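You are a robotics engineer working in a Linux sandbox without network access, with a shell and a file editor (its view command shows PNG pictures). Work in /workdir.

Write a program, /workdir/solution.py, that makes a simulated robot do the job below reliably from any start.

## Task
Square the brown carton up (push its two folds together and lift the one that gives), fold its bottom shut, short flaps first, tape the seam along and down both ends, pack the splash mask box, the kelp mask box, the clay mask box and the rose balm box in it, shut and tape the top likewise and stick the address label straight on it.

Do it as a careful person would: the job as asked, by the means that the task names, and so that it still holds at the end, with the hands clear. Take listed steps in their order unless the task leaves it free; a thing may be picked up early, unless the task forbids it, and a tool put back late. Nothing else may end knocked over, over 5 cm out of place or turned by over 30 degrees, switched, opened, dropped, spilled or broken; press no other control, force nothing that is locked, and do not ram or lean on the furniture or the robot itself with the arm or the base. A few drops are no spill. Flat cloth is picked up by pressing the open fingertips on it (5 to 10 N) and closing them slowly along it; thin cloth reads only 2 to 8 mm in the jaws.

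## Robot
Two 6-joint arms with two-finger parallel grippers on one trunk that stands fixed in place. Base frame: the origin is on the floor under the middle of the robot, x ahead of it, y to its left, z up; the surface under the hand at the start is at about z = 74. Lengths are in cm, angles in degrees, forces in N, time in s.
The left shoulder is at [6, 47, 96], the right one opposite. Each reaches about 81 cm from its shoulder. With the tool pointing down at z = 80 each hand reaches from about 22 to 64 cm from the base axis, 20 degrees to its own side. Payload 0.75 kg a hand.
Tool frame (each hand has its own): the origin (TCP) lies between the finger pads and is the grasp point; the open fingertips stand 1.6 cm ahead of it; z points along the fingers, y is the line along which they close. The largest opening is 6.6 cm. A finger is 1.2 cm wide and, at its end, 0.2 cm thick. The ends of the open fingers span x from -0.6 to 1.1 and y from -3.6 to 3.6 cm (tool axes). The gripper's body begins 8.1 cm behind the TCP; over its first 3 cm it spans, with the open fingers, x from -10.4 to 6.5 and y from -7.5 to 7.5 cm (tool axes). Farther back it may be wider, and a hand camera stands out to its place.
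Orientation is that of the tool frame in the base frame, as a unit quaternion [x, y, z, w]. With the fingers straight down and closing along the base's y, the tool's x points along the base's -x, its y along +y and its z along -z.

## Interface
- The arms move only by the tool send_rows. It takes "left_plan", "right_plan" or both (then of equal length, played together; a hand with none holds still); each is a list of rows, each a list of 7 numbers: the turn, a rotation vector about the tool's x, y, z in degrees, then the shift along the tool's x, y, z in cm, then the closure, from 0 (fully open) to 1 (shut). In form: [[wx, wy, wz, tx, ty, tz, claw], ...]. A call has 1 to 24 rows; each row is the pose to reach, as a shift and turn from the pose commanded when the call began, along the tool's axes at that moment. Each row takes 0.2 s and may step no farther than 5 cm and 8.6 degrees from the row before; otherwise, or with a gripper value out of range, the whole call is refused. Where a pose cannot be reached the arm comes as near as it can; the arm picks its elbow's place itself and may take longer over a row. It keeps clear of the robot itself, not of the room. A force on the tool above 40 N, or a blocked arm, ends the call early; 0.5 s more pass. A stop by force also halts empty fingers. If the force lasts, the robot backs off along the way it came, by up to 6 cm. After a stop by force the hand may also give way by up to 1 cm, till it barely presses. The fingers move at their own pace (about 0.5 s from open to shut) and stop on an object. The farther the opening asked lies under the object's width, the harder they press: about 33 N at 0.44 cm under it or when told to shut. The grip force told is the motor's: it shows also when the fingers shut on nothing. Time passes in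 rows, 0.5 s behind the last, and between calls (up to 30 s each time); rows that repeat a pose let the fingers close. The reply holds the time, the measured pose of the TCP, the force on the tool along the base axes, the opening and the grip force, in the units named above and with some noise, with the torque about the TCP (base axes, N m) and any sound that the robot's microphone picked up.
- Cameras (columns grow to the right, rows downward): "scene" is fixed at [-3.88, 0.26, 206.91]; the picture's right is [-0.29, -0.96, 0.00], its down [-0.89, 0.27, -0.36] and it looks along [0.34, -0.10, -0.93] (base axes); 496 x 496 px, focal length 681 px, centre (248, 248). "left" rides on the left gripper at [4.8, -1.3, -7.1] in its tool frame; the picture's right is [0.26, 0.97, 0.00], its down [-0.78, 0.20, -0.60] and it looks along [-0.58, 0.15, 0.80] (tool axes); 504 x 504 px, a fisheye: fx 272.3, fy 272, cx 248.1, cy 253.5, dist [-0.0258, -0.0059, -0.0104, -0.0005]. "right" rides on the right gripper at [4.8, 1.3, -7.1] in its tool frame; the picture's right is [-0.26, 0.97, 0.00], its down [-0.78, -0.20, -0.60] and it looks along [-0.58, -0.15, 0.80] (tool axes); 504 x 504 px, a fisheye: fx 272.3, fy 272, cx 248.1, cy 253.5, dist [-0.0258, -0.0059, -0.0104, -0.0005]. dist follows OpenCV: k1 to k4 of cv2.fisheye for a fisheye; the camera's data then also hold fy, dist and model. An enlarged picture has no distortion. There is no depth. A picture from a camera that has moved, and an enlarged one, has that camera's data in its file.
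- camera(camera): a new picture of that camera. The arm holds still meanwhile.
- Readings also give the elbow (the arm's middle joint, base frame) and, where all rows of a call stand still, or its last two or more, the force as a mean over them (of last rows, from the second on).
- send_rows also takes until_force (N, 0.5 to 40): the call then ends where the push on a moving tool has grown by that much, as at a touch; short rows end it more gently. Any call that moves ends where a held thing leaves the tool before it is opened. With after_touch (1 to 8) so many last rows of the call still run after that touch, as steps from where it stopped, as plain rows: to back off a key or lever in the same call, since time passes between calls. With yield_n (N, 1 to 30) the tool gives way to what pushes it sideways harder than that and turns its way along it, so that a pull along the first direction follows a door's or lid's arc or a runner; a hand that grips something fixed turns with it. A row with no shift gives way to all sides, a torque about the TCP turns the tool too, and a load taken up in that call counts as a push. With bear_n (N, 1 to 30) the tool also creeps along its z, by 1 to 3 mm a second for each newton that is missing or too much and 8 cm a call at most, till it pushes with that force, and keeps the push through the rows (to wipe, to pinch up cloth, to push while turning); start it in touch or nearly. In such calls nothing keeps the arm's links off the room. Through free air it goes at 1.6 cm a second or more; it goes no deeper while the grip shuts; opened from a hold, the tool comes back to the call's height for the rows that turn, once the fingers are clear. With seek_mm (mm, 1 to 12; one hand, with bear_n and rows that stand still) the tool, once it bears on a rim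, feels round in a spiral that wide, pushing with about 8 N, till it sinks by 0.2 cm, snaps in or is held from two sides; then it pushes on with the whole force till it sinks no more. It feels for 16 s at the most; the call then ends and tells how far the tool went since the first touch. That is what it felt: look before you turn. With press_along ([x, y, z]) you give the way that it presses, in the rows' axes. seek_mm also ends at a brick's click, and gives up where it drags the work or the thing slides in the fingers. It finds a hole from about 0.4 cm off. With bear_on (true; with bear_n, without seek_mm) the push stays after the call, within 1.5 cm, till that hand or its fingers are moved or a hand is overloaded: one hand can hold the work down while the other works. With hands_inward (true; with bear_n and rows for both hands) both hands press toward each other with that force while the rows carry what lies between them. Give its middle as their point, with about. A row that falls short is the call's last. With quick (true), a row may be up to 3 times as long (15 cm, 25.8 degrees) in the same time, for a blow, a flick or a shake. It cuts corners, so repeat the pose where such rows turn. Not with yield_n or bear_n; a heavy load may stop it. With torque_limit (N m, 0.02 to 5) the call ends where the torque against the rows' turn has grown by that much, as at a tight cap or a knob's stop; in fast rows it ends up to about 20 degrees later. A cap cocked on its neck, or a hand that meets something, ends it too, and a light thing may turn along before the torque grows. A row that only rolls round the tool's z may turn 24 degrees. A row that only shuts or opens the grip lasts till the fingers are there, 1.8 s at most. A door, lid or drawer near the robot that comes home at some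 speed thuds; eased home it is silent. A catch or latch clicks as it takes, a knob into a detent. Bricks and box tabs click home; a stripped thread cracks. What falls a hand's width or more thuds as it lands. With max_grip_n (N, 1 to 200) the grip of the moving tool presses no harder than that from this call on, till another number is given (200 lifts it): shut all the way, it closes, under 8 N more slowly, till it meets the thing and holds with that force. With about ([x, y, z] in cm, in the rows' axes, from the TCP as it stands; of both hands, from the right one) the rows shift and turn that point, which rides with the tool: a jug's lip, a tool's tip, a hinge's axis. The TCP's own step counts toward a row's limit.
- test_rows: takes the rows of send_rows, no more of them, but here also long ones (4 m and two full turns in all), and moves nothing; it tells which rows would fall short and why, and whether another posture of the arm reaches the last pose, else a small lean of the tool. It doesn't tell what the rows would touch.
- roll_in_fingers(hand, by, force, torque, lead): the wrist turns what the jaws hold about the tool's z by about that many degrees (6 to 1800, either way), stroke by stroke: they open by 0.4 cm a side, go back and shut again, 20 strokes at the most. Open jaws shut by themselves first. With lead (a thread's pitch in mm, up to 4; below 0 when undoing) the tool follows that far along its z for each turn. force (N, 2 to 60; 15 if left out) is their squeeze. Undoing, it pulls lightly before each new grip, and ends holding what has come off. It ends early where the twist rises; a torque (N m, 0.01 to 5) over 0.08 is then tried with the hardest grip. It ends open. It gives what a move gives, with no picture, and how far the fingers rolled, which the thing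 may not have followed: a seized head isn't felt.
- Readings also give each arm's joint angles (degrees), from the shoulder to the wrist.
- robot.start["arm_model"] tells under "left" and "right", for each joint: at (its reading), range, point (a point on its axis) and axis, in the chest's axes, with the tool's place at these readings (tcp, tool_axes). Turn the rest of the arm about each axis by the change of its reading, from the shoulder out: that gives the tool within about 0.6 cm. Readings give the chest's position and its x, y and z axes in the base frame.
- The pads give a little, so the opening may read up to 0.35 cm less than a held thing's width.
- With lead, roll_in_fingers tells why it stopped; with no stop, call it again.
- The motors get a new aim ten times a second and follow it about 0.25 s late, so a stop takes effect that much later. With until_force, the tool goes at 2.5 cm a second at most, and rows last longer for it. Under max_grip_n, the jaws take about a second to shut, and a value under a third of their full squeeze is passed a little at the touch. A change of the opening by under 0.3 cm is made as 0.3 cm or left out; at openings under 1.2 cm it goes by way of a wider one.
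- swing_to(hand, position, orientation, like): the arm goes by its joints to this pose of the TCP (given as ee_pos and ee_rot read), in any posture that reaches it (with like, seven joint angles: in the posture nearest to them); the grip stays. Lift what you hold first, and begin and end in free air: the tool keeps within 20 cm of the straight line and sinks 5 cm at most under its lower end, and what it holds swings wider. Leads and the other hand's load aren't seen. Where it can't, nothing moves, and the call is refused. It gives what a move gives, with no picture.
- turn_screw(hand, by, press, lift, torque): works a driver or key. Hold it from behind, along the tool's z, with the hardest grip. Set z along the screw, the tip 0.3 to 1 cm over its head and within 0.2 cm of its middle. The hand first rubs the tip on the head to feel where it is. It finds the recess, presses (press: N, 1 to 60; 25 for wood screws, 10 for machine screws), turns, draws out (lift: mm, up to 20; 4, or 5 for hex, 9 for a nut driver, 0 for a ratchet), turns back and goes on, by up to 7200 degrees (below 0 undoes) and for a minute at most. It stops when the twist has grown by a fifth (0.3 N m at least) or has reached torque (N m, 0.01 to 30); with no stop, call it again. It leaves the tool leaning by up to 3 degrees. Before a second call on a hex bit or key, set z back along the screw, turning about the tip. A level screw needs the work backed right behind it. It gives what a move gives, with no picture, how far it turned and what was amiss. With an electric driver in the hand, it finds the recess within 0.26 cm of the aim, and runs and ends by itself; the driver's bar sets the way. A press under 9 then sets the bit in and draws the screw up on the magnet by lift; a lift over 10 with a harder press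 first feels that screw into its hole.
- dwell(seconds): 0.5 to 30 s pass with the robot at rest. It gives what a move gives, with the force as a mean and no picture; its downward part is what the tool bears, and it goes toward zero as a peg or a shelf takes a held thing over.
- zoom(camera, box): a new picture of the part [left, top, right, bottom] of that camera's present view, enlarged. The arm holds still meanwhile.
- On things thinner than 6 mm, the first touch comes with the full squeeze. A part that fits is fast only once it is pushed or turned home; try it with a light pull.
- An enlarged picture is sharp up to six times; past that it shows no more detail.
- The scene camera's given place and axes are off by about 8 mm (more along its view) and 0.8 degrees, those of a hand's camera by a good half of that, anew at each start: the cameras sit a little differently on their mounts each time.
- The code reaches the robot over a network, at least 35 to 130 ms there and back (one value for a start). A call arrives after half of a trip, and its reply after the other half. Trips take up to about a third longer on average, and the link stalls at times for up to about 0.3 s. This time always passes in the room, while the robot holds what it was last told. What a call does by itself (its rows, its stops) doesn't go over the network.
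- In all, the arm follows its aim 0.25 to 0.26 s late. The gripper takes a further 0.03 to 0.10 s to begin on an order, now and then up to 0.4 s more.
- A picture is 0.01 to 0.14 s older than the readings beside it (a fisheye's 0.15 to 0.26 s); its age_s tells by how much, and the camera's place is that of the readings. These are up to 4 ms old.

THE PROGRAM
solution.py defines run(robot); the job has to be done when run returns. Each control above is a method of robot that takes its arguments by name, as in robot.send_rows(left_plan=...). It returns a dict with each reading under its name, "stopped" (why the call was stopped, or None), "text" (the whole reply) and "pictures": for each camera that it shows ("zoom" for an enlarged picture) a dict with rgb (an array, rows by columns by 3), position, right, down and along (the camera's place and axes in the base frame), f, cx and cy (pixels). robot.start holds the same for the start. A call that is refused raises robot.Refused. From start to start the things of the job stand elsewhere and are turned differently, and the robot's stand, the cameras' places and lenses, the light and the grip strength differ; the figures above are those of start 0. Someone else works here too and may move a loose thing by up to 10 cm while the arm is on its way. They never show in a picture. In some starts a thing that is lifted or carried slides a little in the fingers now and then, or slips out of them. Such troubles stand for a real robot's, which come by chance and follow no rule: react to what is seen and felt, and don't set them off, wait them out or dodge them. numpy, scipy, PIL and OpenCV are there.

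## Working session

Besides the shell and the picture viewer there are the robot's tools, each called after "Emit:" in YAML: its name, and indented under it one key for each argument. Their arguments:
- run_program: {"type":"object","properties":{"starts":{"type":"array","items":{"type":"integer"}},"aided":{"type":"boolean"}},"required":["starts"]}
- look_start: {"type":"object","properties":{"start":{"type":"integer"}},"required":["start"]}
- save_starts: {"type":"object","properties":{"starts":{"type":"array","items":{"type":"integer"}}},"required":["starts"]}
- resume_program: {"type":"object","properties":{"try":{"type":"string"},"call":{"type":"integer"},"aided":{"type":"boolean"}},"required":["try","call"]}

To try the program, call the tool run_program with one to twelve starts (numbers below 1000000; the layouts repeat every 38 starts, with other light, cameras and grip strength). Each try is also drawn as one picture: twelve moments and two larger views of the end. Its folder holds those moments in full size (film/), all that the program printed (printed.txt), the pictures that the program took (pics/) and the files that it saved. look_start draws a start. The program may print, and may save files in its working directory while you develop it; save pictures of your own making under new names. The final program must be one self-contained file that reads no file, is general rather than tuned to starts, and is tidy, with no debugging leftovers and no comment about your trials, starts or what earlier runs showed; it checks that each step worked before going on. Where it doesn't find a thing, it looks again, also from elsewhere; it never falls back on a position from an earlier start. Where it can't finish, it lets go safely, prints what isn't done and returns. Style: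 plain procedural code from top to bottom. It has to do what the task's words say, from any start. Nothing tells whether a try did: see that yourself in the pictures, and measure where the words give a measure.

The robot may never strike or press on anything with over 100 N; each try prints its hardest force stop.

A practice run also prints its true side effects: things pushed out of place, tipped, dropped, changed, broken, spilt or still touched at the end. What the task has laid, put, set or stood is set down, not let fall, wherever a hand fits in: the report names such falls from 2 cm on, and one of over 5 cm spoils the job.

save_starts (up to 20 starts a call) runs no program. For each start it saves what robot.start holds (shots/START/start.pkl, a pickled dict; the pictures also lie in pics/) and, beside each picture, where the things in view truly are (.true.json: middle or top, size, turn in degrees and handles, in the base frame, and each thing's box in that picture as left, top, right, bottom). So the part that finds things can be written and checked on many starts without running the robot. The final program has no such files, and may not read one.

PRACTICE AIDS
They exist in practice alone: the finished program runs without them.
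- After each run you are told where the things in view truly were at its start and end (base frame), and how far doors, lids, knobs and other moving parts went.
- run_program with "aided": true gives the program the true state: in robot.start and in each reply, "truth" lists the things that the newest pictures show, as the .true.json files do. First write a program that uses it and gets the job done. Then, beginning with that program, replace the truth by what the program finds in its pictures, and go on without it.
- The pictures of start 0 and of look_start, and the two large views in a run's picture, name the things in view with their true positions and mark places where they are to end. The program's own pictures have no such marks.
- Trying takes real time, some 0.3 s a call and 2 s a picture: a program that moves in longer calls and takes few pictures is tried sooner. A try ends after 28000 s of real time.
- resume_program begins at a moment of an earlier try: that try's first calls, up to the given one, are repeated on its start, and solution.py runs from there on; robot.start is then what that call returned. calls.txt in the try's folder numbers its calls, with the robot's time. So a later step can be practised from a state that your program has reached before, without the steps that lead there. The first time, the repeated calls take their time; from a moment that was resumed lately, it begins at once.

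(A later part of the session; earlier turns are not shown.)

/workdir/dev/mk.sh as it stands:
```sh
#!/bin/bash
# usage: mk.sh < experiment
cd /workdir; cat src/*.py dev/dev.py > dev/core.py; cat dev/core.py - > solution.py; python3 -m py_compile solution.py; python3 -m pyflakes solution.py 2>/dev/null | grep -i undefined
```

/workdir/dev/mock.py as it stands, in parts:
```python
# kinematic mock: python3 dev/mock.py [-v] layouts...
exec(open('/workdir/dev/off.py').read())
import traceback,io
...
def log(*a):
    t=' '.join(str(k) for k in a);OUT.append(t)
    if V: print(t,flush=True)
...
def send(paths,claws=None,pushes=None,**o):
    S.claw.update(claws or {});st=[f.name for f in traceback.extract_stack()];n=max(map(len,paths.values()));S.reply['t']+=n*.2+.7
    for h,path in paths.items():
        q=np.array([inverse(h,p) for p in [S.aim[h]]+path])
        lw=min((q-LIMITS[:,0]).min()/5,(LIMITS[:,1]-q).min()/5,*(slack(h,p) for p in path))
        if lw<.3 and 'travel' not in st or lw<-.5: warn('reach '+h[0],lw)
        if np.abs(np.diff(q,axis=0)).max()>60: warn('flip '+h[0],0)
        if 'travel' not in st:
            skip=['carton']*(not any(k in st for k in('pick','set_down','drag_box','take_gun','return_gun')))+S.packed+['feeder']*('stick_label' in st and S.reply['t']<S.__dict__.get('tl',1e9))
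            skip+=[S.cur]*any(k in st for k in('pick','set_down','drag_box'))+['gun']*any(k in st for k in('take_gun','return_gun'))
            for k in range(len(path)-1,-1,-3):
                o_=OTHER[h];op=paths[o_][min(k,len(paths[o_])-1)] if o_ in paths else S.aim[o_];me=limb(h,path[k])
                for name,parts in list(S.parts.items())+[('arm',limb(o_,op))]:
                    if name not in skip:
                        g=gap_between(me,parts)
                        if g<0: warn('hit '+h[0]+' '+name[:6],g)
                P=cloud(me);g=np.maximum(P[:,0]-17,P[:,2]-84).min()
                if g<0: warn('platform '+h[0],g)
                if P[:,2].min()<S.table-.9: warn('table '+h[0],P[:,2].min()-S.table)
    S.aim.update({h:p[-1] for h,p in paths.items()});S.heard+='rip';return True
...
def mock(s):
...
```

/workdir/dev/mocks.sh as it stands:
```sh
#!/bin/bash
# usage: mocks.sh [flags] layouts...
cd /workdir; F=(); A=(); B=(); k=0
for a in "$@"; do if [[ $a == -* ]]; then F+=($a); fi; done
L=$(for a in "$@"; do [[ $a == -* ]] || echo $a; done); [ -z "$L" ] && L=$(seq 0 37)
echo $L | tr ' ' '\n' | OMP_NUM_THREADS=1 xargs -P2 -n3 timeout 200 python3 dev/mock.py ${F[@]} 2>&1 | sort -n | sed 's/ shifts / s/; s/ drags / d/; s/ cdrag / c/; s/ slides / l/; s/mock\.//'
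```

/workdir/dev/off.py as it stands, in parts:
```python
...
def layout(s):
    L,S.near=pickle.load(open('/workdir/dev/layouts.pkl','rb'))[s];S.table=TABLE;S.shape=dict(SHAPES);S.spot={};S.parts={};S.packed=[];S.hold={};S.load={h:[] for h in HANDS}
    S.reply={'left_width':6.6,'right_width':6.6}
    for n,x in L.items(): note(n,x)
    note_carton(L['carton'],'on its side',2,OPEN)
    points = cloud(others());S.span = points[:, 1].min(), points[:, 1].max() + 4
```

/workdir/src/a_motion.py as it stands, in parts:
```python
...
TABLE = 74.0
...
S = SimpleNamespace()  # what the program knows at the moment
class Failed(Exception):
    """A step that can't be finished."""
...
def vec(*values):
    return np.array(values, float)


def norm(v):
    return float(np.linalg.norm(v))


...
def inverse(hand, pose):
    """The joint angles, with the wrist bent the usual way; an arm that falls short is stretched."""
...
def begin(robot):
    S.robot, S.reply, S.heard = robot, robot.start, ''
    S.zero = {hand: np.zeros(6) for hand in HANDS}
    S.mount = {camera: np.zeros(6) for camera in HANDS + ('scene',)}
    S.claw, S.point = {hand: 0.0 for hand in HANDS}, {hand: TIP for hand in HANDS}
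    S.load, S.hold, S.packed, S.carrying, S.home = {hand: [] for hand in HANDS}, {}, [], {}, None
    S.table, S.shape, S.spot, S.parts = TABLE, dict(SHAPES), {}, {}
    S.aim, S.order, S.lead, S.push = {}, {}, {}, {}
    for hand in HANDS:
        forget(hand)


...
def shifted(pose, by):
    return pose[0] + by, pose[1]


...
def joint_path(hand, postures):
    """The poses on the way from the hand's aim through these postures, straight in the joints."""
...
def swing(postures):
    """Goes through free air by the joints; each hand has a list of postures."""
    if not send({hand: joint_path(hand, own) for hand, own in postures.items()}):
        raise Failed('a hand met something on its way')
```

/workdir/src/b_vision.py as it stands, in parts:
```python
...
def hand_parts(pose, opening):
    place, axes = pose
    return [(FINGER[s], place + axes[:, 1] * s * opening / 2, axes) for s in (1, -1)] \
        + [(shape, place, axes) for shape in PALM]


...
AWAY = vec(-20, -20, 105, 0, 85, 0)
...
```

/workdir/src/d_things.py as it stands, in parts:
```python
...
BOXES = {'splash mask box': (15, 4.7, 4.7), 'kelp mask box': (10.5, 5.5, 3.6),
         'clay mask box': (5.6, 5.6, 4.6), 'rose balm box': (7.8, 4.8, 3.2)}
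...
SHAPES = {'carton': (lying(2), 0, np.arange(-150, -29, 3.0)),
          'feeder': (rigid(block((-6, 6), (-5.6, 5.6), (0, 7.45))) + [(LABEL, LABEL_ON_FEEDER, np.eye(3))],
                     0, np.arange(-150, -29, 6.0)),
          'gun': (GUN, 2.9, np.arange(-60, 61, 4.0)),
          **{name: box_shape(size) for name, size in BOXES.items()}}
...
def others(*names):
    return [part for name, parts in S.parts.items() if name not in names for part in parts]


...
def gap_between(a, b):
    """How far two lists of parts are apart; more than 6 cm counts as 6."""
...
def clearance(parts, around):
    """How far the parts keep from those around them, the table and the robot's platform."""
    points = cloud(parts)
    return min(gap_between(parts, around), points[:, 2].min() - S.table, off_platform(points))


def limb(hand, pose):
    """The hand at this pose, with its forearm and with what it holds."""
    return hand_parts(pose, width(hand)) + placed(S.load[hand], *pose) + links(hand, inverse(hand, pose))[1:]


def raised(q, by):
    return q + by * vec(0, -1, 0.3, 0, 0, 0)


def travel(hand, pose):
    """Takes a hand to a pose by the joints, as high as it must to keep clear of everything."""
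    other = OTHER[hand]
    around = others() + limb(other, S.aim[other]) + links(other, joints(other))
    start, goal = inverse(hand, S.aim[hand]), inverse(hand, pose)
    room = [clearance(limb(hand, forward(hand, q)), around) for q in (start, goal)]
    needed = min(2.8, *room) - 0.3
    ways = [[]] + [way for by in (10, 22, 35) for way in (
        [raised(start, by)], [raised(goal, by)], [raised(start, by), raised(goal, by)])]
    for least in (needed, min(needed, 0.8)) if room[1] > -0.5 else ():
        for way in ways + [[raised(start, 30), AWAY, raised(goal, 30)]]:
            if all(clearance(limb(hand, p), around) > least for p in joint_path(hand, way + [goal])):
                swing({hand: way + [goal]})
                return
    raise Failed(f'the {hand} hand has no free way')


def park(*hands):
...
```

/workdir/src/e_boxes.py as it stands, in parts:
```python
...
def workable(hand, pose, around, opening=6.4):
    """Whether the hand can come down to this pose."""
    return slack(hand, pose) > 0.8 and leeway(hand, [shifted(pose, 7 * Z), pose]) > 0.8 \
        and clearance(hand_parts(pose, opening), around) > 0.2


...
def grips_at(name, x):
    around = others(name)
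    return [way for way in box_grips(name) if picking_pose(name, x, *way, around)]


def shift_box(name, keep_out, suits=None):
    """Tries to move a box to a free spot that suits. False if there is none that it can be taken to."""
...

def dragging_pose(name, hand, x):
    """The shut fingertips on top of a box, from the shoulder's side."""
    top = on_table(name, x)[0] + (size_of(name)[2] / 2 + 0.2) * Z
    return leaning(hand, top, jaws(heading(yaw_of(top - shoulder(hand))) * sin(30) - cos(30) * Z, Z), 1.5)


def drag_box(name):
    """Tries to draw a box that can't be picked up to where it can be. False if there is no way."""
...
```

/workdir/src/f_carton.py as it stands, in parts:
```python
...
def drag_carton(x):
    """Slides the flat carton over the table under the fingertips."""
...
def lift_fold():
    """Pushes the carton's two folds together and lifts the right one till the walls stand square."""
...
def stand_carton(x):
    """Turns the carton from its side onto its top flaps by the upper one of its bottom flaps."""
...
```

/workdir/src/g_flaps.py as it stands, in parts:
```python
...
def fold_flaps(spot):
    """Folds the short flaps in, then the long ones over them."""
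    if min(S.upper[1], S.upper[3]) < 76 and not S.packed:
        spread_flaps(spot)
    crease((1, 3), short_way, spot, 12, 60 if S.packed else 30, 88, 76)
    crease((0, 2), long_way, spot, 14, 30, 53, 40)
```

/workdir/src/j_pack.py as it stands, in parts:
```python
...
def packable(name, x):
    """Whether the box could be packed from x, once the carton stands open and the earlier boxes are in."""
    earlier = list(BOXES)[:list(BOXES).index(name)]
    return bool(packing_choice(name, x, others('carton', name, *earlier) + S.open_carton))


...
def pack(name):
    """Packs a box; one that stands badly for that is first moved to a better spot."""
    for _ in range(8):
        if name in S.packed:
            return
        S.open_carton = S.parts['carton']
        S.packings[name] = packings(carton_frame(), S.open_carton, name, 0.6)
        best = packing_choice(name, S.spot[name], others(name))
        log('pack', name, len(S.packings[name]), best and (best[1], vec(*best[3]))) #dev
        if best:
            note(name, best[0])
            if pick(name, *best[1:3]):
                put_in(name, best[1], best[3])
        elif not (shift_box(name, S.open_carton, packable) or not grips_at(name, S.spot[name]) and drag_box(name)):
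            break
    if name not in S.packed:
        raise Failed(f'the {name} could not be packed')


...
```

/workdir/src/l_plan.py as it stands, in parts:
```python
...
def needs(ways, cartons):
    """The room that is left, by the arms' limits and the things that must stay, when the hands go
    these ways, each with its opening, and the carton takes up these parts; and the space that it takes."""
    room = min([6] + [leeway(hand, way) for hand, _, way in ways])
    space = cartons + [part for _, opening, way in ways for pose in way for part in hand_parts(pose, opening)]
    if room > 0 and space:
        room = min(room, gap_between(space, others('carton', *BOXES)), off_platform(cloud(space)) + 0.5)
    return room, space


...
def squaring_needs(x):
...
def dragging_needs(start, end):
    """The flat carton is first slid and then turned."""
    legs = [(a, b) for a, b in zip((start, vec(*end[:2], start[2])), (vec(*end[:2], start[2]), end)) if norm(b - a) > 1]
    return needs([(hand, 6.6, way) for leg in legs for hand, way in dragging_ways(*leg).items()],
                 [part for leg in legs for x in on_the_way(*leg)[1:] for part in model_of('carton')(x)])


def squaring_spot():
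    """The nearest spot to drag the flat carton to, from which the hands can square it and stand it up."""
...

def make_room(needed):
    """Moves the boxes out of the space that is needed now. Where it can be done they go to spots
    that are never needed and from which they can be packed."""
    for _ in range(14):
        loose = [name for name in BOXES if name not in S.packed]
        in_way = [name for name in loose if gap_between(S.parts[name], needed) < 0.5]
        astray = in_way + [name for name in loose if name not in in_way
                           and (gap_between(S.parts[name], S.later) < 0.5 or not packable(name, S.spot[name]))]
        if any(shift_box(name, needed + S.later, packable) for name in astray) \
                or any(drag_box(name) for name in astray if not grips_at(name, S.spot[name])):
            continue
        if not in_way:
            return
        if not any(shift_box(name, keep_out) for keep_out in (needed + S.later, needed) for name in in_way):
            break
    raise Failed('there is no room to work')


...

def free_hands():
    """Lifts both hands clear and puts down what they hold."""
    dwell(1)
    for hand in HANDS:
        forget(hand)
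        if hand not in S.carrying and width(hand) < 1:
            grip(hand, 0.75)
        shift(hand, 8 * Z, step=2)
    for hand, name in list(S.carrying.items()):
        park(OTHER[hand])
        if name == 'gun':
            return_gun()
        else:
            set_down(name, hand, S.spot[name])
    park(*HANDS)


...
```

View /workdir/view/a.png

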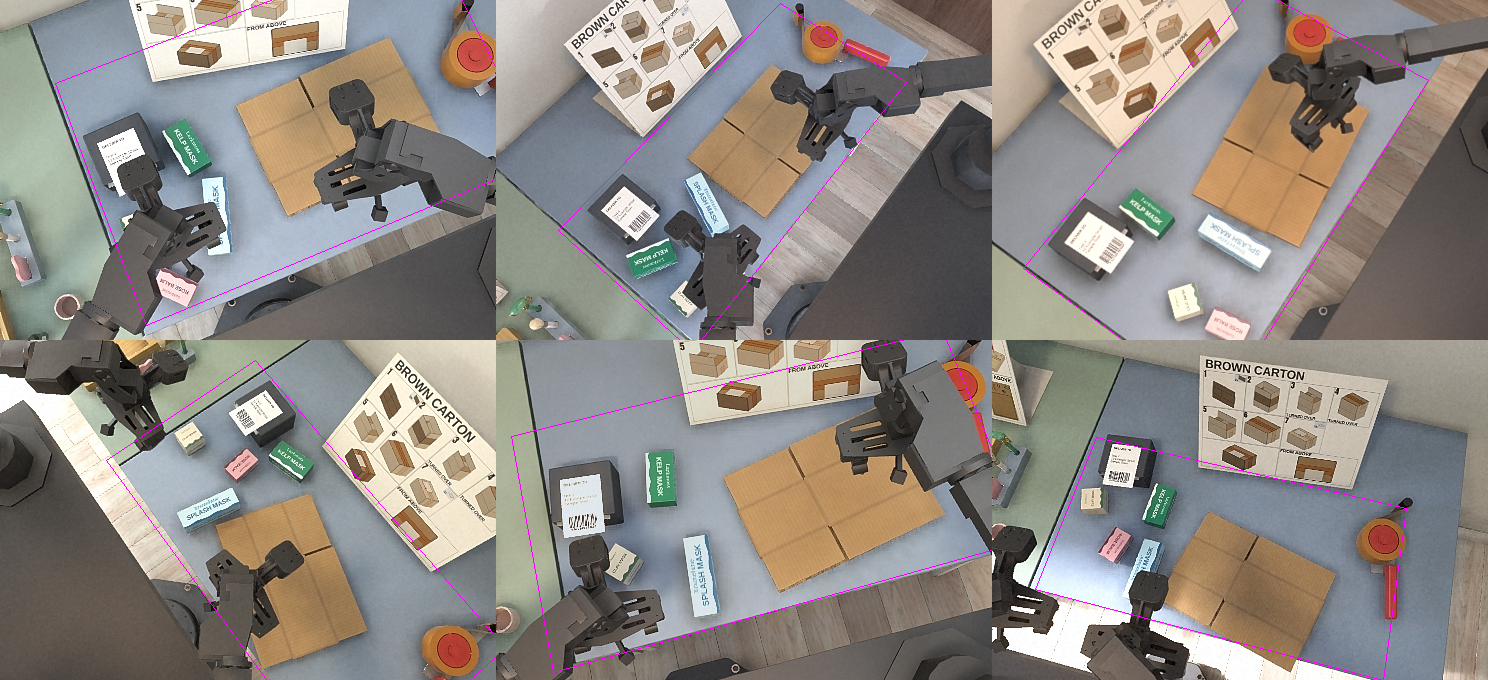

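```bash
cd /workdir; python3 - <<'E'
p='src/d_things.py';s=open(p).read()
a=s.index("    ways = [[]] + [way for by in (10, 22, 35)");b=s.index("    raise Failed(f'the {hand} hand has no free way')")
s=s[:a]+'''    ways = [[]] + [way for by in (10, 22, 35) for way in (
        [raised(start, by)], [raised(goal, by)], [raised(start, by), raised(goal, by)])]
    ways.append([raised(start, 30), AWAY, raised(goal, 30)])
    above = [inverse(hand, shifted(end, 8 * Z)) for end in (S.aim[hand], pose)]
    ways += [above[:1] + way + above[1:] for way in ways]
    for least, way in product((needed, min(needed, 0.8), min(needed, 0.2)) if room[1] > -0.5 else (), ways):
        if all(clearance(limb(hand, p), around) > least for p in joint_path(hand, way + [goal])):
            swing({hand: way + [goal]})
            return
'''+s[b:]
open(p,'w').write(s)
p='src/e_boxes.py';s=open(p).read()
s=s.replace("""        and clearance(hand_parts(pose, opening), around) > 0.2""","""        and all(clearance(hand_parts(shifted(pose, up * Z), opening), around) > 0.2 for up in (0, 7, 3.5))""")
a=s.index("def dragging_pose")
s=s[:a]+'''def hand_over(name):
    """Tries to move a box that only the left hand reaches to where the right one can take it."""
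    return {way[0] for way in grips_at(name, S.spot[name])} == {'left'} \\
        and shift_box(name, [], lambda name, x: x[1] < 12 and sum(way[0] == 'right' for way in grips_at(name, x)) > 2)


'''+s[a:]
open(p,'w').write(s)
p='src/l_plan.py';s=open(p).read()
a=s.index("def make_room");b=s.index("def free_hands")
s=s[:a]+'''def make_room(needed, later):
    """Moves the boxes out of the space that is needed now. Where it can be done they go to spots
    that aren't needed later either and from which they can be packed. Returns those left in the way."""
    handed = []
    for _ in range(16):
        loose = [name for name in BOXES if name not in S.packed]
        in_way = [name for name in loose if gap_between(S.parts[name], needed) < 0.5]
        astray = in_way + [name for name in loose if name not in in_way
                           and (gap_between(S.parts[name], later) < 0.5 or not packable(name, S.spot[name]))]
        if any(shift_box(name, needed + later, packable) for name in astray) \\
                or any(drag_box(name) for name in astray if not grips_at(name, S.spot[name])):
            continue
        handed.append(next((name for name in astray + loose * bool(in_way) if name not in handed and hand_over(name)), None))
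        if handed[-1]:
            shift_box(handed[-1], needed + later, lambda name, x: x[1] < -20 and packable(name, x))
        elif not any(shift_box(name, keep_out) for keep_out in (needed + later, needed) for name in in_way):
            break
    return in_way


# ---------------------------------------------------------------- the job

def square_carton():
    """Drags the flat carton to where both hands reach it, clears the space round it and squares it up."""
    for _ in range(10):
        here = S.spot['carton']
        if abs(S.corner - 90) < 10:
            return
        room, space = squaring_needs(here)
        log('squaring room %.1f' % room) #dev
        if room > 0.25 or S.corner > 8:
            S.stuck = make_room(space, S.later)
            if not S.stuck:
                lift_fold()
        else:
            x = squaring_spot()
            log('squaring spot', here, x) #dev
            S.stuck = make_room(dragging_needs(here, x)[1], squaring_needs(x)[1] + S.later)
            if not S.stuck:
                drag_carton(vec(*x[:2], here[2]) if norm(x[:2] - here[:2]) > 3 else x)
    raise Failed('the carton does not stay square')


def shut_bottom():
    if S.stance == 'on its side':
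        stand_carton(S.taping - SPIN)
    if make_room(S.later, []):
        raise Failed('there is no room to work')
    fold_flaps(S.taping)


'''+s[b:]
s=s.replace("gap_between(space, others('carton', *BOXES))","gap_between(space, others('carton', *(set(BOXES) - set(S.stuck))))")
open(p,'w').write(s)
p='src/j_pack.py';s=open(p).read()
s=s.replace("""        elif not (shift_box(name, S.open_carton, packable) or not grips_at(name, S.spot[name]) and drag_box(name)):
            break""","""        elif not (shift_box(name, S.open_carton, packable) or hand_over(name) or drag_box(name)):
            break""")
open(p,'w').write(s)
p='src/a_motion.py';s=open(p).read()
s=s.replace("S.table, S.shape, S.spot, S.parts = TABLE, dict(SHAPES), {}, {}","S.table, S.shape, S.spot, S.parts, S.stuck = TABLE, dict(SHAPES), {}, {}, []")
open(p,'w').write(s)
p='dev/off.py';s=open(p).read()
s=s.replace("S.spot={};S.parts={};S.packed=[];S.hold={};","S.spot={};S.parts={};S.packed=[];S.hold={};S.stuck=[];")
open(p,'w').write(s)
p='dev/mock.py';s=open(p).read()
s=s.replace("if P[:,2].min()<S.table-.9:","if P[:,2].min()<S.table-.9 and 'return_gun' not in st:")
open(p,'w').write(s)
E
dev/mocks.sh | cut -c1-220
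```

```text
0 OK s3 d0 c1 l3 cpu 11 
1 OK s2 d0 c1 l3 cpu 9 
2 OK s3 d0 c0 l3 cpu 10 hit r gun lift_fold.touch_table -0.3
3 OK s3 d0 c0 l3 cpu 11 platform l stick_label -0.5
4 OK s3 d1 c1 l3 cpu 11 
5 OK s5 d0 c2 l3 cpu 21 
6 OK s4 d0 c1 l3 cpu 13 
7 FAIL pack the boxes: the kelp mask box could not be packed @pack_boxes.pack s1 d0 c0 l2 cpu 7 hit r gun lift_fold.touch_table -0.4
8 OK s4 d0 c1 l3 cpu 12 
9 OK s4 d0 c1 l3 cpu 12 
10 OK s4 d1 c1 l3 cpu 12 
11 OK s3 d0 c0 l3 cpu 10 
12 OK s4 d0 c1 l3 cpu 11 
13 OK s3 d0 c1 l3 cpu 10 
14 OK s2 d1 c1 l3 cpu 10 
15 OK s2 d0 c2 l3 cpu 11 reach r square_carton.lift_fold -0.3
16 OK s4 d0 c0 l3 cpu 12 
17 OK s2 d0 c0 l3 cpu 9 hit r gun lift_fold.touch_table -0.4
18 OK s4 d0 c0 l3 cpu 11 
19 OK s2 d1 c2 l3 cpu 21 
20 OK s4 d0 c1 l3 cpu 13 
21 OK s8 d0 c1 l3 cpu 17 
22 OK s4 d0 c1 l3 cpu 12 reach l square_carton.lift_fold -0.1
23 OK s3 d0 c1 l3 cpu 11 
24 OK s1 d0 c1 l3 cpu 8 
25 OK s4 d1 c1 l3 cpu 13 
26 OK s4 d1 c0 l3 cpu 13 hit r gun lift_fold.touch_table -0.4
27 OK s3 d1 c0 l3 cpu 11 
28 OK s4 d0 c0 l3 cpu 14 
29 OK s4 d0 c1 l3 cpu 24 
30 OK s4 d0 c1 l3 cpu 13 
31 OK s3 d0 c1 l3 cpu 13 
32 OK s2 d0 c0 l3 cpu 11 hit r gun lift_fold.touch_table -0.4
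33 OK s1 d0 c1 l3 cpu 10 
34 OK s4 d0 c1 l3 cpu 13 platform l stick_label -0.7
35 OK s4 d0 c1 l3 cpu 14 
36 OK s4 d0 c1 l3 cpu 12 
37 OK s4 d0 c1 l3 cpu 11 
```

```bash
cd /workdir; python3 - <<'E'
p='src/l_plan.py';s=open(p).read()
s=s.replace("            break\n    return in_way\n","            break\n    return [name for name in in_way if gap_between(S.parts[name], needed) < 0.25]\n")
open(p,'w').write(s)
E
dev/mk.sh </dev/null; grep -E "^(plan|squar|shift|drag|pack )" /tmp/mock7.txt | sed 's/  */ /g'| cut -c1-120; cat dev/at.sh
```

```text
plan F [41. -6. 0.] 2.9 P [ 37. -2. -27.] row 1 ['lr', 'lr', 'lr', 'lr']
squaring room 0.3
shift splash mask box left [ 45.7 16.7 -41. ] [ 56. 11.74 120. ] lasting
pack splash mask box 32 ('left', array([ 1.5 , 4.7 , 0.74, 0. , 20. ]))
pack kelp mask box 31 None
#!/bin/bash
# at.sh RUN : call numbers of the saved states
cd /workdir/runs/$1; grep SAVED printed.txt | while read a n t; do echo $n $t call $(awk -v t=$t '{for(i=1;i<=NF;i++) if($i+0==t && i>1){c=$1}} END{print c}' calls.txt); done
```

Emit:
run_program:
  starts: [24,0,13,36]
  aided: true

```text
start 24: the program ran to its end; ended at 1131 s after 707 calls; force stops 0; side effects: none; picture: runs/100_start24/film.png
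truly, at the start (base frame, cm): brown carton middle [46.2, -3.3, 74.2], turned -90.0 degrees; splash mask box middle [47.6, 17.2, 76.3], turned 78.0 degrees; brown carton inside top [41.2, -3.3, 81.8], turned -90.0 degrees; kelp mask box middle [65.0, 14.0, 75.8], turned 129.0 degrees; clay mask box middle [46.6, 33.3, 76.3], turned -170.0 degrees; rose balm box middle [32.3, 23.3, 75.6], turned 86.0 degrees; address label middle [57.7, 27.8, 81.5], turned -90.0 degrees; brown carton front bottom flap middle [36.8, -3.3, 74.2], turned to 0.0 degrees (shut 90.0, open 0.0); brown carton back bottom flap middle [36.8, -18.2, 75.1], turned to 0.0 degrees (shut 90.0, open 0.0); brown carton left bottom flap middle [37.2, 0.3, 74.8], turned to 0.0 degrees (shut 90.0, open 0.0); brown carton back wall middle [46.2, -18.2, 75.1], turned to 178.0 degrees (shut 90.0, open 0.0); brown carton left wall middle [46.2, 0.3, 74.8], turned to 2.0 degrees (shut 90.0, open 0.0); label feeder middle [60.3, 27.7, 77.7], turned -90.0 degrees; small pink bowl middle [38.2, 51.7, 75.8], turned -90.0 degrees; brown carton front top flap middle [55.6, -3.3, 74.2], turned to 0.0 degrees (shut 90.0, open 0.0); brown carton left top flap middle [55.2, 0.3, 74.8], turned to 0.0 degrees (shut 90.0, open 0.0)
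truly, at the end (base frame, cm): brown carton middle [27.2, -11.6, 87.1], turned -28.0 degrees; splash mask box middle [34.9, 32.7, 76.3], turned 151.0 degrees; brown carton inside top [30.9, -4.8, 92.1], turned -28.0 degrees; kelp mask box middle [65.0, 14.0, 75.8], turned 129.0 degrees; clay mask box middle [46.6, 33.3, 76.3], turned -170.0 degrees; rose balm box middle [32.3, 23.3, 75.6], turned 86.0 degrees; address label middle [57.7, 27.8, 81.5], turned -90.0 degrees; kelp oil vial middle [34.7, 59.2, 76.8], turned -90.0 degrees; pink massage stone middle [48.2, 56.8, 78.5], turned -90.0 degrees; small pink bowl middle [38.2, 51.7, 75.8], turned -90.0 degrees; white clay brush middle [54.5, 56.7, 81.0], turned -90.0 degrees; jade face roller middle [60.1, 56.8, 80.8], turned -90.0 degrees; drying stand middle [53.7, 56.7, 75.5], turned -90.0 degrees; red tape gun middle [50.4, -43.8, 76.9], turned 6.0 degrees; bamboo tray middle [47.7, 75.2, 75.5], turned -90.0 degrees
truly, parts that move: brown carton front bottom flap turns from 90 (shut) to 0 (open) degrees: 0 at the start, -37.9 to 90.7 on the way, 90.2 at the end; brown carton back bottom flap turns from 90 (shut) to 0 (open) degrees: 0 at the start, -46 to 90.7 on the way, 90.1 at the end; brown carton left bottom flap turns from 90 (shut) to 0 (open) degrees: 0 at the start, 0 to 150.6 on the way, 90.8 at the end; brown carton back wall turns from 90 (shut) to 0 (open) degrees: 178 at the start, 45 to 178 on the way, 90.4 at the end; brown carton left wall turns from 90 (shut) to 0 (open) degrees: 2 at the start, 2 to 135 on the way, 89.6 at the end; brown carton front top flap turns from 90 (shut) to 0 (open) degrees: 0 at the start, -0.3 to 5.1 on the way, -0.2 at the end; brown carton left top flap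 turns from 90 (shut) to 0 (open) degrees: 0 at the start, 0 to 0 on the way, -0 at the end; brown carton back top flap turns from 90 (shut) to 0 (open) degrees: 0 at the start, -1.4 to 2.1 on the way, 1.7 at the end
SAVED s0 196.6
SAVED s1 201.4
SAVED s2 315.4
SAVED s3 551.9
Trouble: the tape did not hold all the way.
Trouble: the tape did not hold all the way.
Trouble: the tape did not hold all the way.
Not done: tape the bottom, turn the carton over, pack the boxes, fold the top shut, tape the top, stick the label on.

start 0: the program ran to its end; ended at 2096 s after 1322 calls; force stops 0; side effects: none; picture: runs/100_start0/film.png
truly, at the start (base frame, cm): brown carton middle [37.4, -19.7, 74.2], turned -78.0 degrees; splash mask box middle [35.0, -3.0, 76.3], turned -2.0 degrees; brown carton inside top [32.5, -20.7, 81.8], turned -78.0 degrees; kelp mask box middle [60.9, -9.9, 75.8], turned 71.0 degrees; clay mask box middle [35.3, 8.9, 76.3], turned 40.0 degrees; rose balm box middle [31.0, 23.2, 75.6], turned 79.0 degrees; address label middle [53.8, 14.7, 81.5], turned -104.0 degrees; brown carton left wall middle [36.7, -16.2, 74.8], turned to 2.0 degrees (shut 90.0, open 0.0); brown carton left bottom flap middle [27.9, -18.1, 74.8], turned to 0.0 degrees (shut 90.0, open 0.0); brown carton front bottom flap middle [28.2, -21.6, 74.2], turned to 0.0 degrees (shut 90.0, open 0.0); brown carton back wall middle [40.4, -34.4, 75.1], turned to 178.0 degrees (shut 90.0, open 0.0); brown carton left top flap middle [45.5, -14.4, 74.8], turned to 0.0 degrees (shut 90.0, open 0.0); brown carton back bottom flap middle [31.3, -36.3, 75.1], turned to 0.0 degrees (shut 90.0, open 0.0); brown carton front top flap middle [46.6, -17.8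, 74.2], turned to 0.0 degrees (shut 90.0, open 0.0); brown carton back top flap middle [49.6, -32.4, 75.1], turned to 0.0 degrees (shut 90.0, open 0.0); label feeder middle [56.4, 14.1, 77.7], turned -104.0 degrees
truly, at the end (base frame, cm): brown carton middle [33.7, -16.7, 79.7], turned 146.0 degrees; brown carton inside top [38.0, -10.3, 74.8], turned 146.0 degrees; address label middle [53.8, 14.8, 81.5], turned -104.0 degrees; red tape gun middle [41.6, -51.8, 76.9], turned 14.0 degrees; small pink bowl middle [33.2, 36.7, 75.8], turned -90.0 degrees
truly, parts that move: brown carton left wall turns from 90 (shut) to 0 (open) degrees: 2 at the start, 2 to 135 on the way, 90.4 at the end; brown carton left bottom flap turns from 90 (shut) to 0 (open) degrees: 0 at the start, -0.9 to 148.1 on the way, 89.7 at the end; brown carton front bottom flap turns from 90 (shut) to 0 (open) degrees: 0 at the start, -38.1 to 90.4 on the way, 90 at the end; brown carton back wall turns from 90 (shut) to 0 (open) degrees: 178 at the start, 45 to 178 on the way, 89.6 at the end; brown carton left top flap turns from 90 (shut) to 0 (open) degrees: 0 at the start, 0 to 135.2 on the way, 89.9 at the end; brown carton back bottom flap turns from 90 (shut) to 0 (open) degrees: 0 at the start, -46.3 to 90.4 on the way, 90 at the end; brown carton front top flap turns from 90 (shut) to 0 (open) degrees: 0 at the start, -69.9 to 90.6 on the way, 89.9 at the end; brown carton back top flap turns from 90 (shut) to 0 (open) degrees: 0 at the start, -74.8 to 90.5 on the way, 90.2 at the end
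SAVED s0 196.7
SAVED s1 202.3
SAVED s2 435.5
SAVED s3 669.4
SAVED s4 836.2
SAVED s5 950.0
SAVED s6 1278.5
SAVED s7 1464.2
Trouble: the tape did not hold all the way.
Trouble: the tape did not hold all the way.
Trouble: the tape did not hold all the way.
Not done: tape the top, stick the label on.

start 13: the program ran to its end; ended at 1141 s after 689 calls; force stops 0; side effects: none; picture: runs/100_start13/film.png
truly, at the start (base frame, cm): brown carton middle [40.9, -7.4, 74.2], turned -69.0 degrees; splash mask box middle [46.3, 12.3, 76.3], turned 5.0 degrees; brown carton inside top [36.3, -9.2, 81.8], turned -69.0 degrees; kelp mask box middle [62.3, 18.1, 75.8], turned -155.0 degrees; clay mask box middle [45.4, 27.3, 76.3], turned 112.0 degrees; rose balm box middle [35.5, 22.3, 75.6], turned -65.0 degrees; address label middle [57.1, 31.0, 81.5], turned -79.0 degrees; brown carton left bottom flap middle [31.2, -7.4, 74.8], turned to 0.0 degrees (shut 90.0, open 0.0); brown carton front bottom flap middle [32.1, -10.9, 74.2], turned to 0.0 degrees (shut 90.0, open 0.0); brown carton left wall middle [39.6, -4.2, 74.8], turned to 2.0 degrees (shut 90.0, open 0.0); brown carton back bottom flap middle [37.6, -24.8, 75.1], turned to 0.0 degrees (shut 90.0, open 0.0); brown carton back wall middle [46.3, -21.4, 75.1], turned to 178.0 degrees (shut 90.0, open 0.0); brown carton left top flap middle [48.0, -0.9, 74.8], turned to 0.0 degrees (shut 90.0, open 0.0); brown carton front top flap middle [49.6, -4.0, 74.2], turned to 0.0 degrees (shut 90.0, open 0.0); brown carton back top flap middle [55.1, -18.0, 75.1], turned to 0.0 degrees (shut 90.0, open 0.0); label feeder middle [59.7, 31.5, 77.7], turned -79.0 degrees
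truly, at the end (base frame, cm): brown carton middle [39.9, 14.8, 74.2], turned -78.0 degrees; splash mask box middle [36.6, 39.8, 76.3], turned 180.0 degrees; brown carton inside top [35.1, 13.8, 81.8], turned -78.0 degrees; kelp mask box middle [62.3, 18.1, 75.8], turned -155.0 degrees; clay mask box middle [45.9, 32.5, 76.3], turned -61.0 degrees; rose balm box middle [28.6, 28.0, 75.6], turned 96.0 degrees; address label middle [57.1, 31.0, 81.5], turned -79.0 degrees; kelp oil vial middle [34.7, 59.2, 76.8], turned -90.0 degrees; pink massage stone middle [48.2, 56.8, 78.5], turned -90.0 degrees; small pink bowl middle [38.2, 51.7, 75.8], turned -90.0 degrees; white clay brush middle [54.5, 56.7, 81.0], turned -90.0 degrees; jade face roller middle [60.1, 56.8, 80.8], turned -90.0 degrees; drying stand middle [53.7, 56.7, 75.5], turned -90.0 degrees; red tape gun middle [54.5, -45.3, 76.9], turned 8.0 degrees; bamboo tray middle [47.7, 75.2, 75.5], turned -90.0 degrees
truly, parts that move: brown carton left bottom flap turns from 90 (shut) to 0 (open) degrees: 0 at the start, 0 to 0.1 on the way, 0.1 at the end; brown carton front bottom flap turns from 90 (shut) to 0 (open) degrees: 0 at the start, 0 to 0.6 on the way, 0.6 at the end; brown carton left wall turns from 90 (shut) to 0 (open) degrees: 2 at the start, 2 to 90.9 on the way, 33.6 at the end; brown carton back bottom flap turns from 90 (shut) to 0 (open) degrees: 0 at the start, 0 to 0.1 on the way, 0.1 at the end; brown carton back wall turns from 90 (shut) to 0 (open) degrees: 178 at the start, 89.1 to 178 on the way, 146.4 at the end; brown carton left top flap turns from 90 (shut) to 0 (open) degrees: 0 at the start, 0 to 0.2 on the way, 0.2 at the end; brown carton front top flap turns from 90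 (shut) to 0 (open) degrees: 0 at the start, 0 to 0.6 on the way, 0.6 at the end; brown carton back top flap turns from 90 (shut) to 0 (open) degrees: 0 at the start, 0 to 0.2 on the way, 0.2 at the end
SAVED s0 191.5
SAVED s1 196.3
Trouble: the carton does not stay square.
Trouble: the carton does not stay square.
Trouble: the carton does not stay square.
Not done: square the carton up, fold its bottom shut, tape the bottom, turn the carton over, pack the boxes, fold the top shut, tape the top, stick the label on.

start 36: the program ran to its end; ended at 2272 s after 1442 calls; force stops 1, the hardest at 42 N; side effects: none; picture: runs/100_start36/film.png
truly, at the start (base frame, cm): splash mask box middle [38.5, -7.4, 76.3], turned 166.0 degrees; brown carton inside top [41.2, -23.3, 81.8], turned -90.0 degrees; kelp mask box middle [45.1, 17.4, 75.8], turned -108.0 degrees; clay mask box middle [45.5, 2.0, 76.3], turned 40.0 degrees; rose balm box middle [33.8, 15.5, 75.6], turned -60.0 degrees; address label middle [57.7, 7.8, 81.5], turned -90.0 degrees; small pink bowl middle [38.2, 31.7, 75.8], turned -90.0 degrees; brown carton left bottom flap middle [37.2, -19.7, 74.8], turned to 0.0 degrees (shut 90.0, open 0.0); brown carton front bottom flap middle [36.8, -23.3, 74.2], turned to 0.0 degrees (shut 90.0, open 0.0); brown carton left wall middle [46.2, -19.7, 74.8], turned to 2.0 degrees (shut 90.0, open 0.0); label feeder middle [60.3, 7.7, 77.7], turned -90.0 degrees; pink massage stone middle [48.2, 36.8, 78.5], turned -90.0 degrees; brown carton back bottom flap middle [36.8, -38.2, 75.1], turned to 0.0 degrees (shut 90.0, open 0.0); kelp oil vial middle [34.7, 39.2, 76.8], turned -90.0 degrees; white clay brush middle [54.5, 36.7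, 81.0], turned -90.0 degrees; brown carton left top flap middle [55.2, -19.7, 74.8], turned to 0.0 degrees (shut 90.0, open 0.0)
truly, at the end (base frame, cm): brown carton middle [33.3, -16.2, 79.7], turned 146.0 degrees; splash mask box middle [41.0, -7.1, 77.1], turned 147.0 degrees; clay mask box middle [40.1, -6.8, 81.7], turned 56.0 degrees; address label middle [57.7, 7.8, 81.5], turned -90.0 degrees; kelp oil vial middle [34.7, 39.2, 76.8], turned -90.0 degrees; bamboo tray middle [47.7, 55.2, 75.5], turned -90.0 degrees; pink massage stone middle [48.2, 36.8, 78.5], turned -90.0 degrees; white clay brush middle [54.5, 36.7, 81.0], turned -90.0 degrees; small pink bowl middle [38.2, 31.7, 75.8], turned -90.0 degrees; jade face roller middle [60.1, 36.8, 80.8], turned -90.0 degrees; drying stand middle [53.7, 36.7, 75.5], turned -90.0 degrees
truly, parts that move: brown carton left bottom flap turns from 90 (shut) to 0 (open) degrees: 0 at the start, -1.5 to 144.8 on the way, 89.7 at the end; brown carton front bottom flap turns from 90 (shut) to 0 (open) degrees: 0 at the start, -36.9 to 90.4 on the way, 90 at the end; brown carton left wall turns from 90 (shut) to 0 (open) degrees: 2 at the start, 2 to 134.9 on the way, 89.6 at the end; brown carton back bottom flap turns from 90 (shut) to 0 (open) degrees: 0 at the start, -46.8 to 90.4 on the way, 90 at the end; brown carton left top flap turns from 90 (shut) to 0 (open) degrees: 0 at the start, -1.9 to 135.3 on the way, 87.5 at the end; brown carton back wall turns from 90 (shut) to 0 (open) degrees: 178 at the start, 45.1 to 178 on the way, 90.4 at the end; brown carton front top flap turns from 90 (shut) to 0 (open) degrees: 0 at the start, -72.1 to 90.4 on the way, 53.2 at the end; brown carton back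 top flap turns from 90 (shut) to 0 (open) degrees: 0 at the start, -74 to 90.4 on the way, 53.2 at the end
SAVED s0 194.0
SAVED s1 199.4
SAVED s2 577.2
SAVED s3 807.5
Trouble: the tape did not hold all the way.
SAVED s4 1161.7
SAVED s5 1277.0
SAVED s6 1611.5
SAVED s7 1833.0
Trouble: the tape gun does not sit in the hand as it should.
Trouble in freeing the hands: the gun is not to be seen.
Trouble: the gun is not to be seen.
Trouble: the gun is not to be seen.
Not done: tape the top, stick the label on.
```

```bash
cd /workdir; cat > dev/g.sh <<'E'
#!/bin/bash
# g.sh RUN FROM_REGEX N : log lines from the first match
cd /workdir; sed 's/np.float64//g; s/  */ /g; s/\[ /[/g; s/ \]/]/g; s/\(rip \?\)\{2,\}/rip+/g' runs/$1/log.txt | awk -v p="$2" '$0~p{f=1} f' | head -${3:-60} | cut -c1-${4:-190}
E
chmod +x dev/g.sh; dev/g.sh 100_start24 "== 4" 62
```

```text
== 4 tape the bottom 551.9 cpu 54
confirm 566.9 gun True [51.5 -43.08 9.53] d [0.01 -0. -0.05] 0.73
gripped t572.2 r tip[44.14 -47.03 74.36] lag[-0.02 -0.03 0.06] r[0.3 -0. 0.] push[0. 0. 0.] F[0.4 1.4 4.1] w2.2 q[-2. 23. 127. 12. 15. 157.] 
holding t599.9 l tip[32.19 -6.71 93.21] lag[-0.17 0.16 -0.17] r[-1. 0.2 0.3] push[0. 0. -16.] F[-1.2 0. 18.4] w6.52 q[70. 32. 70. -21. 52. 44.] 
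 599.9 C[33.1, -16.4, 87.1]y-35t90 fbf=90 kbf=90 kw=90 lbf=91 lw=90 rbf=90 rw=90
 gun fit [-0.5 2.99 1.28 0.52 -0.1 0.68] 0.64
16.4 0.7 -5 [16. 0.4 0.8] L-6 ax [-3. 1.] mine [16.1 -0.3 -0.] F [2. 5. -3.] w 2.2 
12.4 5.5 -5 [12.3 0.6 6.4] L-2 ax [0. -1.] mine [11.1 0.3 6.] F [2. -1. -2.] w 2.23 iprip+
-2.0 6.8 -5 [-2.8 -0.2 7.2] L-5 ax [1. 0.] mine [-2.7 -0.2 6.6] F [1. 2. 2.] w 2.2 iprip+
 ! 636.5 {'heard': 'rip, rip'}
-11.3 6.8 44 [-12.3 -0.6 6.1] L45 ax [0. 1.] mine [-11.9 -0.3 5.8] F [2. -2. -4.] w 2.16 , rip+
-12.4 0.7 48 [-12.5 -0.8 -0.2] L46 ax [-5. -0.] mine [-10.5 0.1 0.8] F [-3. -1. -3.] w 2.27 
 ! 651.5 {'heard': 'snap'}
-19.4 12.0 24 [-20.8 -0.2 11.2] L22 ax [-1. -1.] mine [-19. -0.2 11.2] F [3. -3. -6.] w 2.27 snap
heard rip+| rip+| rip+, rip+| | snap
confirm 688.5 gun True [51.73 -43.35 8.96] d [0.23 -0.27 -0.57] 0.74
see 705.2 [37.39 -10.16 -35.56] corner 89.8 [46. 90. 91. 90.] 0.40
 true 705.2 C[33.2, -16.3, 87.1]y-35t90 fbf=90 kbf=90 kw=90 lbf=91 lw=90 rbf=91 rw=90
TROUBLE the tape did not hold all the way 705.2
see 737.7 [37.41 -10.14 -35.56] corner 89.7 [45. 82. 101. 94.] 0.40
 true 737.7 C[33.2, -16.3, 87.1]y-35t90 fbf=90 kbf=90 kw=90 lbf=91 lw=90 rbf=91 rw=90
confirm 764.3 gun True [51.73 -43.35 8.95] d [0. 0. -0.01] 0.73
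gripped t773.3 r tip[43.93 -47.07 74.45] lag[0.37 -0.18 -0.02] r[-0. 0.7 0.4] push[0. 0. 0.] F[2.1 0.5 0.2] w2.16 q[-2. 23. 127. 10. 16. 159.] 
holding t801.4 l tip[32.05 -6.58 93.19] lag[0.07 0.22 -0.16] r[-0.6 -0.3 -0.3] push[0. 0. -16.] F[1. 0.5 16.6] w6.59 q[70. 32. 71. -22. 52. 44.] 
 801.4 C[33.2, -16.4, 87.2]y-35t90 fbf=90 kbf=90 kw=90 lbf=91 lw=90 rbf=91
 gun fit [-0.56 4.62 1.65 0.55 0.07 0.38] 0.63
16.4 0.7 -5 [15.5 0.2 0.8] L-7 ax [1. 1.] mine [15.8 -0.2 -0.2] F [4. 4. -4.] w 2.16 
12.4 5.5 -5 [11.8 0.5 6.8] L-3 ax [2. -1.] mine [10.8 0.4 6.3] F [1. -3. -2.] w 2.23 iprip+
-2.0 6.8 -5 [-2.8 -0.2 7.3] L-5 ax [3. 0.] mine [-2.6 -0.2 6.5] F [2. 3. 2.] w 2.16 iprip+
-11.3 6.8 44 [-12.4 -0.4 5.9] L45 ax [-1. -0.] mine [-12. -0.1 5.6] F [3. -3. -6.] w 2.2 iprip+
-12.4 0.7 48 [-12.5 -0.1 -0.5] L46 ax [-2. -0.] mine [-10.7 0.1 0.6] F [-4. 0. -3.] w 2.27 
 ! 853.1 {'heard': 'snap'}
-19.4 12.0 24 [-20.9 -0.4 11.2] L21 ax [0. -0.] mine [-19. -0.3 11.2] F [2. -3. -6.] w 2.27 snap
heard rip+| rip+| rip+| | snap
confirm 890.4 gun True [52.26 -43.35 8.84] d [0.53 -0. -0.11] 0.72
see 907.1 [37.37 -10.2 -35.53] corner 90.0 [45. 90. 99. 90.] 0.40
 true 907.1 C[33.2, -16.4, 87.1]y-35t90 fbf=90 kbf=90 kw=90 lbf=91 lw=90 rbf=91 rw=90
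TROUBLE the tape did not hold all the way 907.1
see 939.6 [37.38 -10.19 -35.54] corner 89.9 [45. 82. 101. 2.] 0.43
 true 939.6 C[33.2, -16.4, 87.1]y-35t90 fbf=90 kbf=90 kw=90 lbf=91 lw=90 rbf=91 rw=90
confirm 966.1 gun True [52.26 -43.37 8.85] d [-0.01 -0.02 0.01] 0.74
gripped t974.1 r tip[44.76 -47.36 74.39] lag[0.06 0.09 0.03] r[0. -0.5 -0.1] push[0. 0. 0.] F[0.9 -0.7 0.2] w2.2 q[-2. 24. 126. 11. 15. 159.] 
holding t1001.9 l tip[31.97 -6.57 93.21] lag[0.12 0.16 -0.17] r[-0.3 -0. 0.3] push[0. 0. -16.] F[1.3 -0.1 17.6] w6.59 q[70. 32. 71. -22. 53. 44.] 
 1001.9 C[33.2, -16.4, 87.1]y-35t90 fbf=90 kbf=90 kw=90 lbf=91 lw=90 rbf=90
 gun fit [-1.05 2.3 -1.3 0.37 0.06 0.69] 0.61
16.4 0.7 -5 [16.4 0.1 0.3] L-4 ax [-0. 1.] mine [16. -0.3 -0.2] F [3. 4. -4.] w 2.2 
12.4 5.5 -5 [12.4 0.2 6.] L-2 ax [2. 0.] mine [11.1 0.1 5.6] F [2. -2. -4.] w 2.2 rip
 ! 1020.9 {'heard': 'snap, rip'}
-2.0 6.8 -5 [11.6 -4.2 6.2] L21 ax [12. 13.] mine [4.6 -0.9 5.2] F [15. 3. -2.] w 3.17 nap, rip
 ! 1039.9 {'heard': 'snap'}
-11.3 6.8 44 [-11.3 -6.9 7.7] L50 ax [-9. 17.] mine [-11.4 0.2 6.] F [2. -2. -2.] w 2.05 snap
-12.4 0.7 48 [-8.4 -9.1 7.5] L68 ax [-19. 20.] mine [-8.4 0.7 2.8] F [-3. 3. 8.] w 2.27 
-19.4 12.0 24 [-20.2 -9.5 13.1] L26 ax [-7. 23.] mine [-18.7 -0.3 10.9] F [3. -3. -6.] w 1.87 
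heard rip | snap, rip | snap | | 
confirm 1092.6 gun True [53.44 -42.82 5.23] d [1.19 0.55 -3.61] 0.72
see 1109.2 [30.88 -5.07 -28.85] corner 88.2 [48. 90. 99. 90.] 0.42
 true 1109.2 C[27.2, -11.6, 87.1]y-28t90 fbf=90 kbf=90 ktf=2 kw=90 lbf=91 lw=90 rbf=90 rw=90
TROUBLE the tape did not hold all the way 1109.2
```

```bash
cd /workdir; ls runs/100_start24/pics | wc -l; ls runs/100_start24/pics | head -4; head -3 runs/100_start24/calls.txt; awk '$0~/zoom|camera/' runs/100_start24/calls.txt | awk '{for(i=2;i<=NF;i++) if($i+0>700 && $i+0<712){print; break}}'; for r in 0 36; do grep -E "^(heard|see|TROUBLE|==|  gun fit|   true)" runs/100_start$r/log.txt | sed 's/  */ /g; s/\(rip,\? \?\)\{2,\}/rip+/g' | awk '/== 4/{f=1} /== 5/{f=0} /== 8/{f=1} f' | cut -c1-130; done
```

```text
342
000_left.json
000_left.png
000_right.json
000_right.png
1 4.2 s send_rows
2 4.3 s camera
3 4.5 s zoom
433 705.3 s zoom
434 705.5 s camera
435 705.6 s camera
== 4 tape the bottom 669.4 cpu 60
 gun fit [-0.79 -3.61 -0.19 0.12 -0.04 0.27] 0.69
heard rip+| rip+| rip+| rip+| snap
see 824.8 [ 38.39 -9.62 -31.33] corner 90.0 [ 95. 90. 101. 90.] 0.45
 true 824.8 C[34.4, -16.2, 87.1]y-31t90 fbf=90 kbf=90 kw=90 lbf=90 ltf=7 lw=90 rbf=91 rw=90
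== 8 tape the top 1464.2 cpu 90
see 1515.2 [ 37.96 -10.38 -33.88] corner 89.1 [53. 93. 54. 93.] 0.64
 true 1515.2 C[33.6, -16.8, 79.7]y146t90 ftf=53 ktf=53 kw=90 lbf=90 ltf=88 lw=90 rtf=92 rw=90
 gun fit [ 0.06 3.77 -0.3 0.26 0.17 0.41] 0.70
heard rip+| rip+| rip+| | snap
see 1675.8 [ 37.86 -10.23 -34.1 ] corner 89.3 [ 96. 90. 102. 90.] 0.47
 true 1675.8 C[33.4, -16.6, 79.7]y146t90 ftf=90 ktf=90 kw=90 ltf=90 lw=90 rtf=92 rw=90
TROUBLE the tape did not hold all the way 1675.8
see 1707.8 [ 37.84 -10.22 -34.03] corner 89.3 [102. 83. 104. 92.] 0.45
 true 1707.8 C[33.4, -16.6, 79.7]y146t90 ftf=90 ktf=90 kw=90 ltf=90 lw=90 rtf=92 rw=90
 gun fit [-0.61 5.29 -0.46 0.19 0.1 0.32] 0.69
heard rip+| rip+| snap, rip+| | snaprip, snap
see 1875.8 [ 37.85 -10.22 -34.05] corner 89.2 [101. 90. 103. 90.] 0.45
 true 1875.8 C[33.5, -16.6, 79.7]y146t90 ftf=90 ktf=90 kw=90 ltf=90 lw=90 rtf=92 rw=90
TROUBLE the tape did not hold all the way 1875.8
see 1907.5 [ 37.85 -10.21 -34.06] corner 89.2 [101. 82. 103. 92.] 0.45
 true 1907.5 C[33.5, -16.6, 79.7]y146t90 ftf=90 ktf=90 kw=90 ltf=90 lw=90 rtf=92 rw=90
 gun fit [-0.27 -6.06 0.78 0.08 0.04 0.26] 0.68
heard rip+| rip+| rip+| | snap
see 2075.2 [ 38.05 -10.25 -33.72] corner 89.3 [101. 90. 103. 90.] 0.46
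 true 2075.2 C[33.7, -16.7, 79.7]y146t90 ftf=90 ktf=90 kw=90 ltf=90 lw=90 rtf=92 rw=90
TROUBLE the tape did not hold all the way 2075.2
== 4 tape the bottom 807.5 cpu 70
 gun fit [-1.03 6.92 -0.8 0.3 -0.03 0.07] 0.68
heard rip+| rip+| rip+| rip+| snap
see 955.9 [ 37.65 -9.4 -35.2 ] corner 89.3 [100. 90. 60. 90.] 0.46
 true 955.9 C[33.1, -15.6, 87.1]y-35t90 fbf=90 kbf=90 kw=91 lbf=90 lw=89 rbf=92 rw=89
TROUBLE the tape did not hold all the way 955.9
see 987.5 [ 37.81 -9.51 -35.05] corner 87.8 [100. 95. 59. 88.] 0.46
 true 987.5 C[33.1, -15.6, 87.1]y-35t90 fbf=90 kbf=90 kw=91 lbf=90 lw=89 rbf=92 rw=89
 gun fit [-1.01 5.67 -0.36 0.57 0.05 0.07] 0.66
heard rip+| rip+| rip+| rip+| snap
see 1150.7 [ 37.68 -9.39 -35.07] corner 89.1 [99. 90. 91. 90.] 0.43
 true 1150.7 C[33.1, -15.6, 87.1]y-35t90 fbf=90 kbf=90 kw=91 lbf=90 lw=89 rbf=92 rw=89
== 8 tape the top 1833.0 cpu 125
see 1879.8 [ 37.83 -9.99 -33.53] corner 90.4 [52. 91. 53. 87.] 0.64
 true 1879.8 C[33.6, -16.4, 79.7]y146t90 ftf=53 ktf=53 kw=90 ltf=87 lw=90 rtf=87 rw=90
 gun fit [ 2.83 -7.67 2.92 -0.78 -0.03 0.07] 0.18
TROUBLE the tape gun does not sit in the hand as it should 1929.2
TROUBLE freeing the gun is not to be seen 2021.8
see 2041.2 [ 37.65 -9.76 -33.91] corner 90.4 [53. 88. 53. 87.] 0.65
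 true 2041.2 C[33.3, -16.2, 79.7]y146t90 ftf=53 ktf=53 kw=90 ltf=88 lw=90 rtf=88 rw=90
TROUBLE the gun is not to be seen 2136.1
see 2162.0 [ 37.64 -9.76 -33.9 ] corner 90.4 [53. 88. 53. 88.] 0.65
 true 2162.0 C[33.3, -16.2, 79.7]y146t90 ftf=53 ktf=53 kw=90 ltf=88 lw=90 rtf=88 rw=90
TROUBLE the gun is not to be seen 2256.6
```

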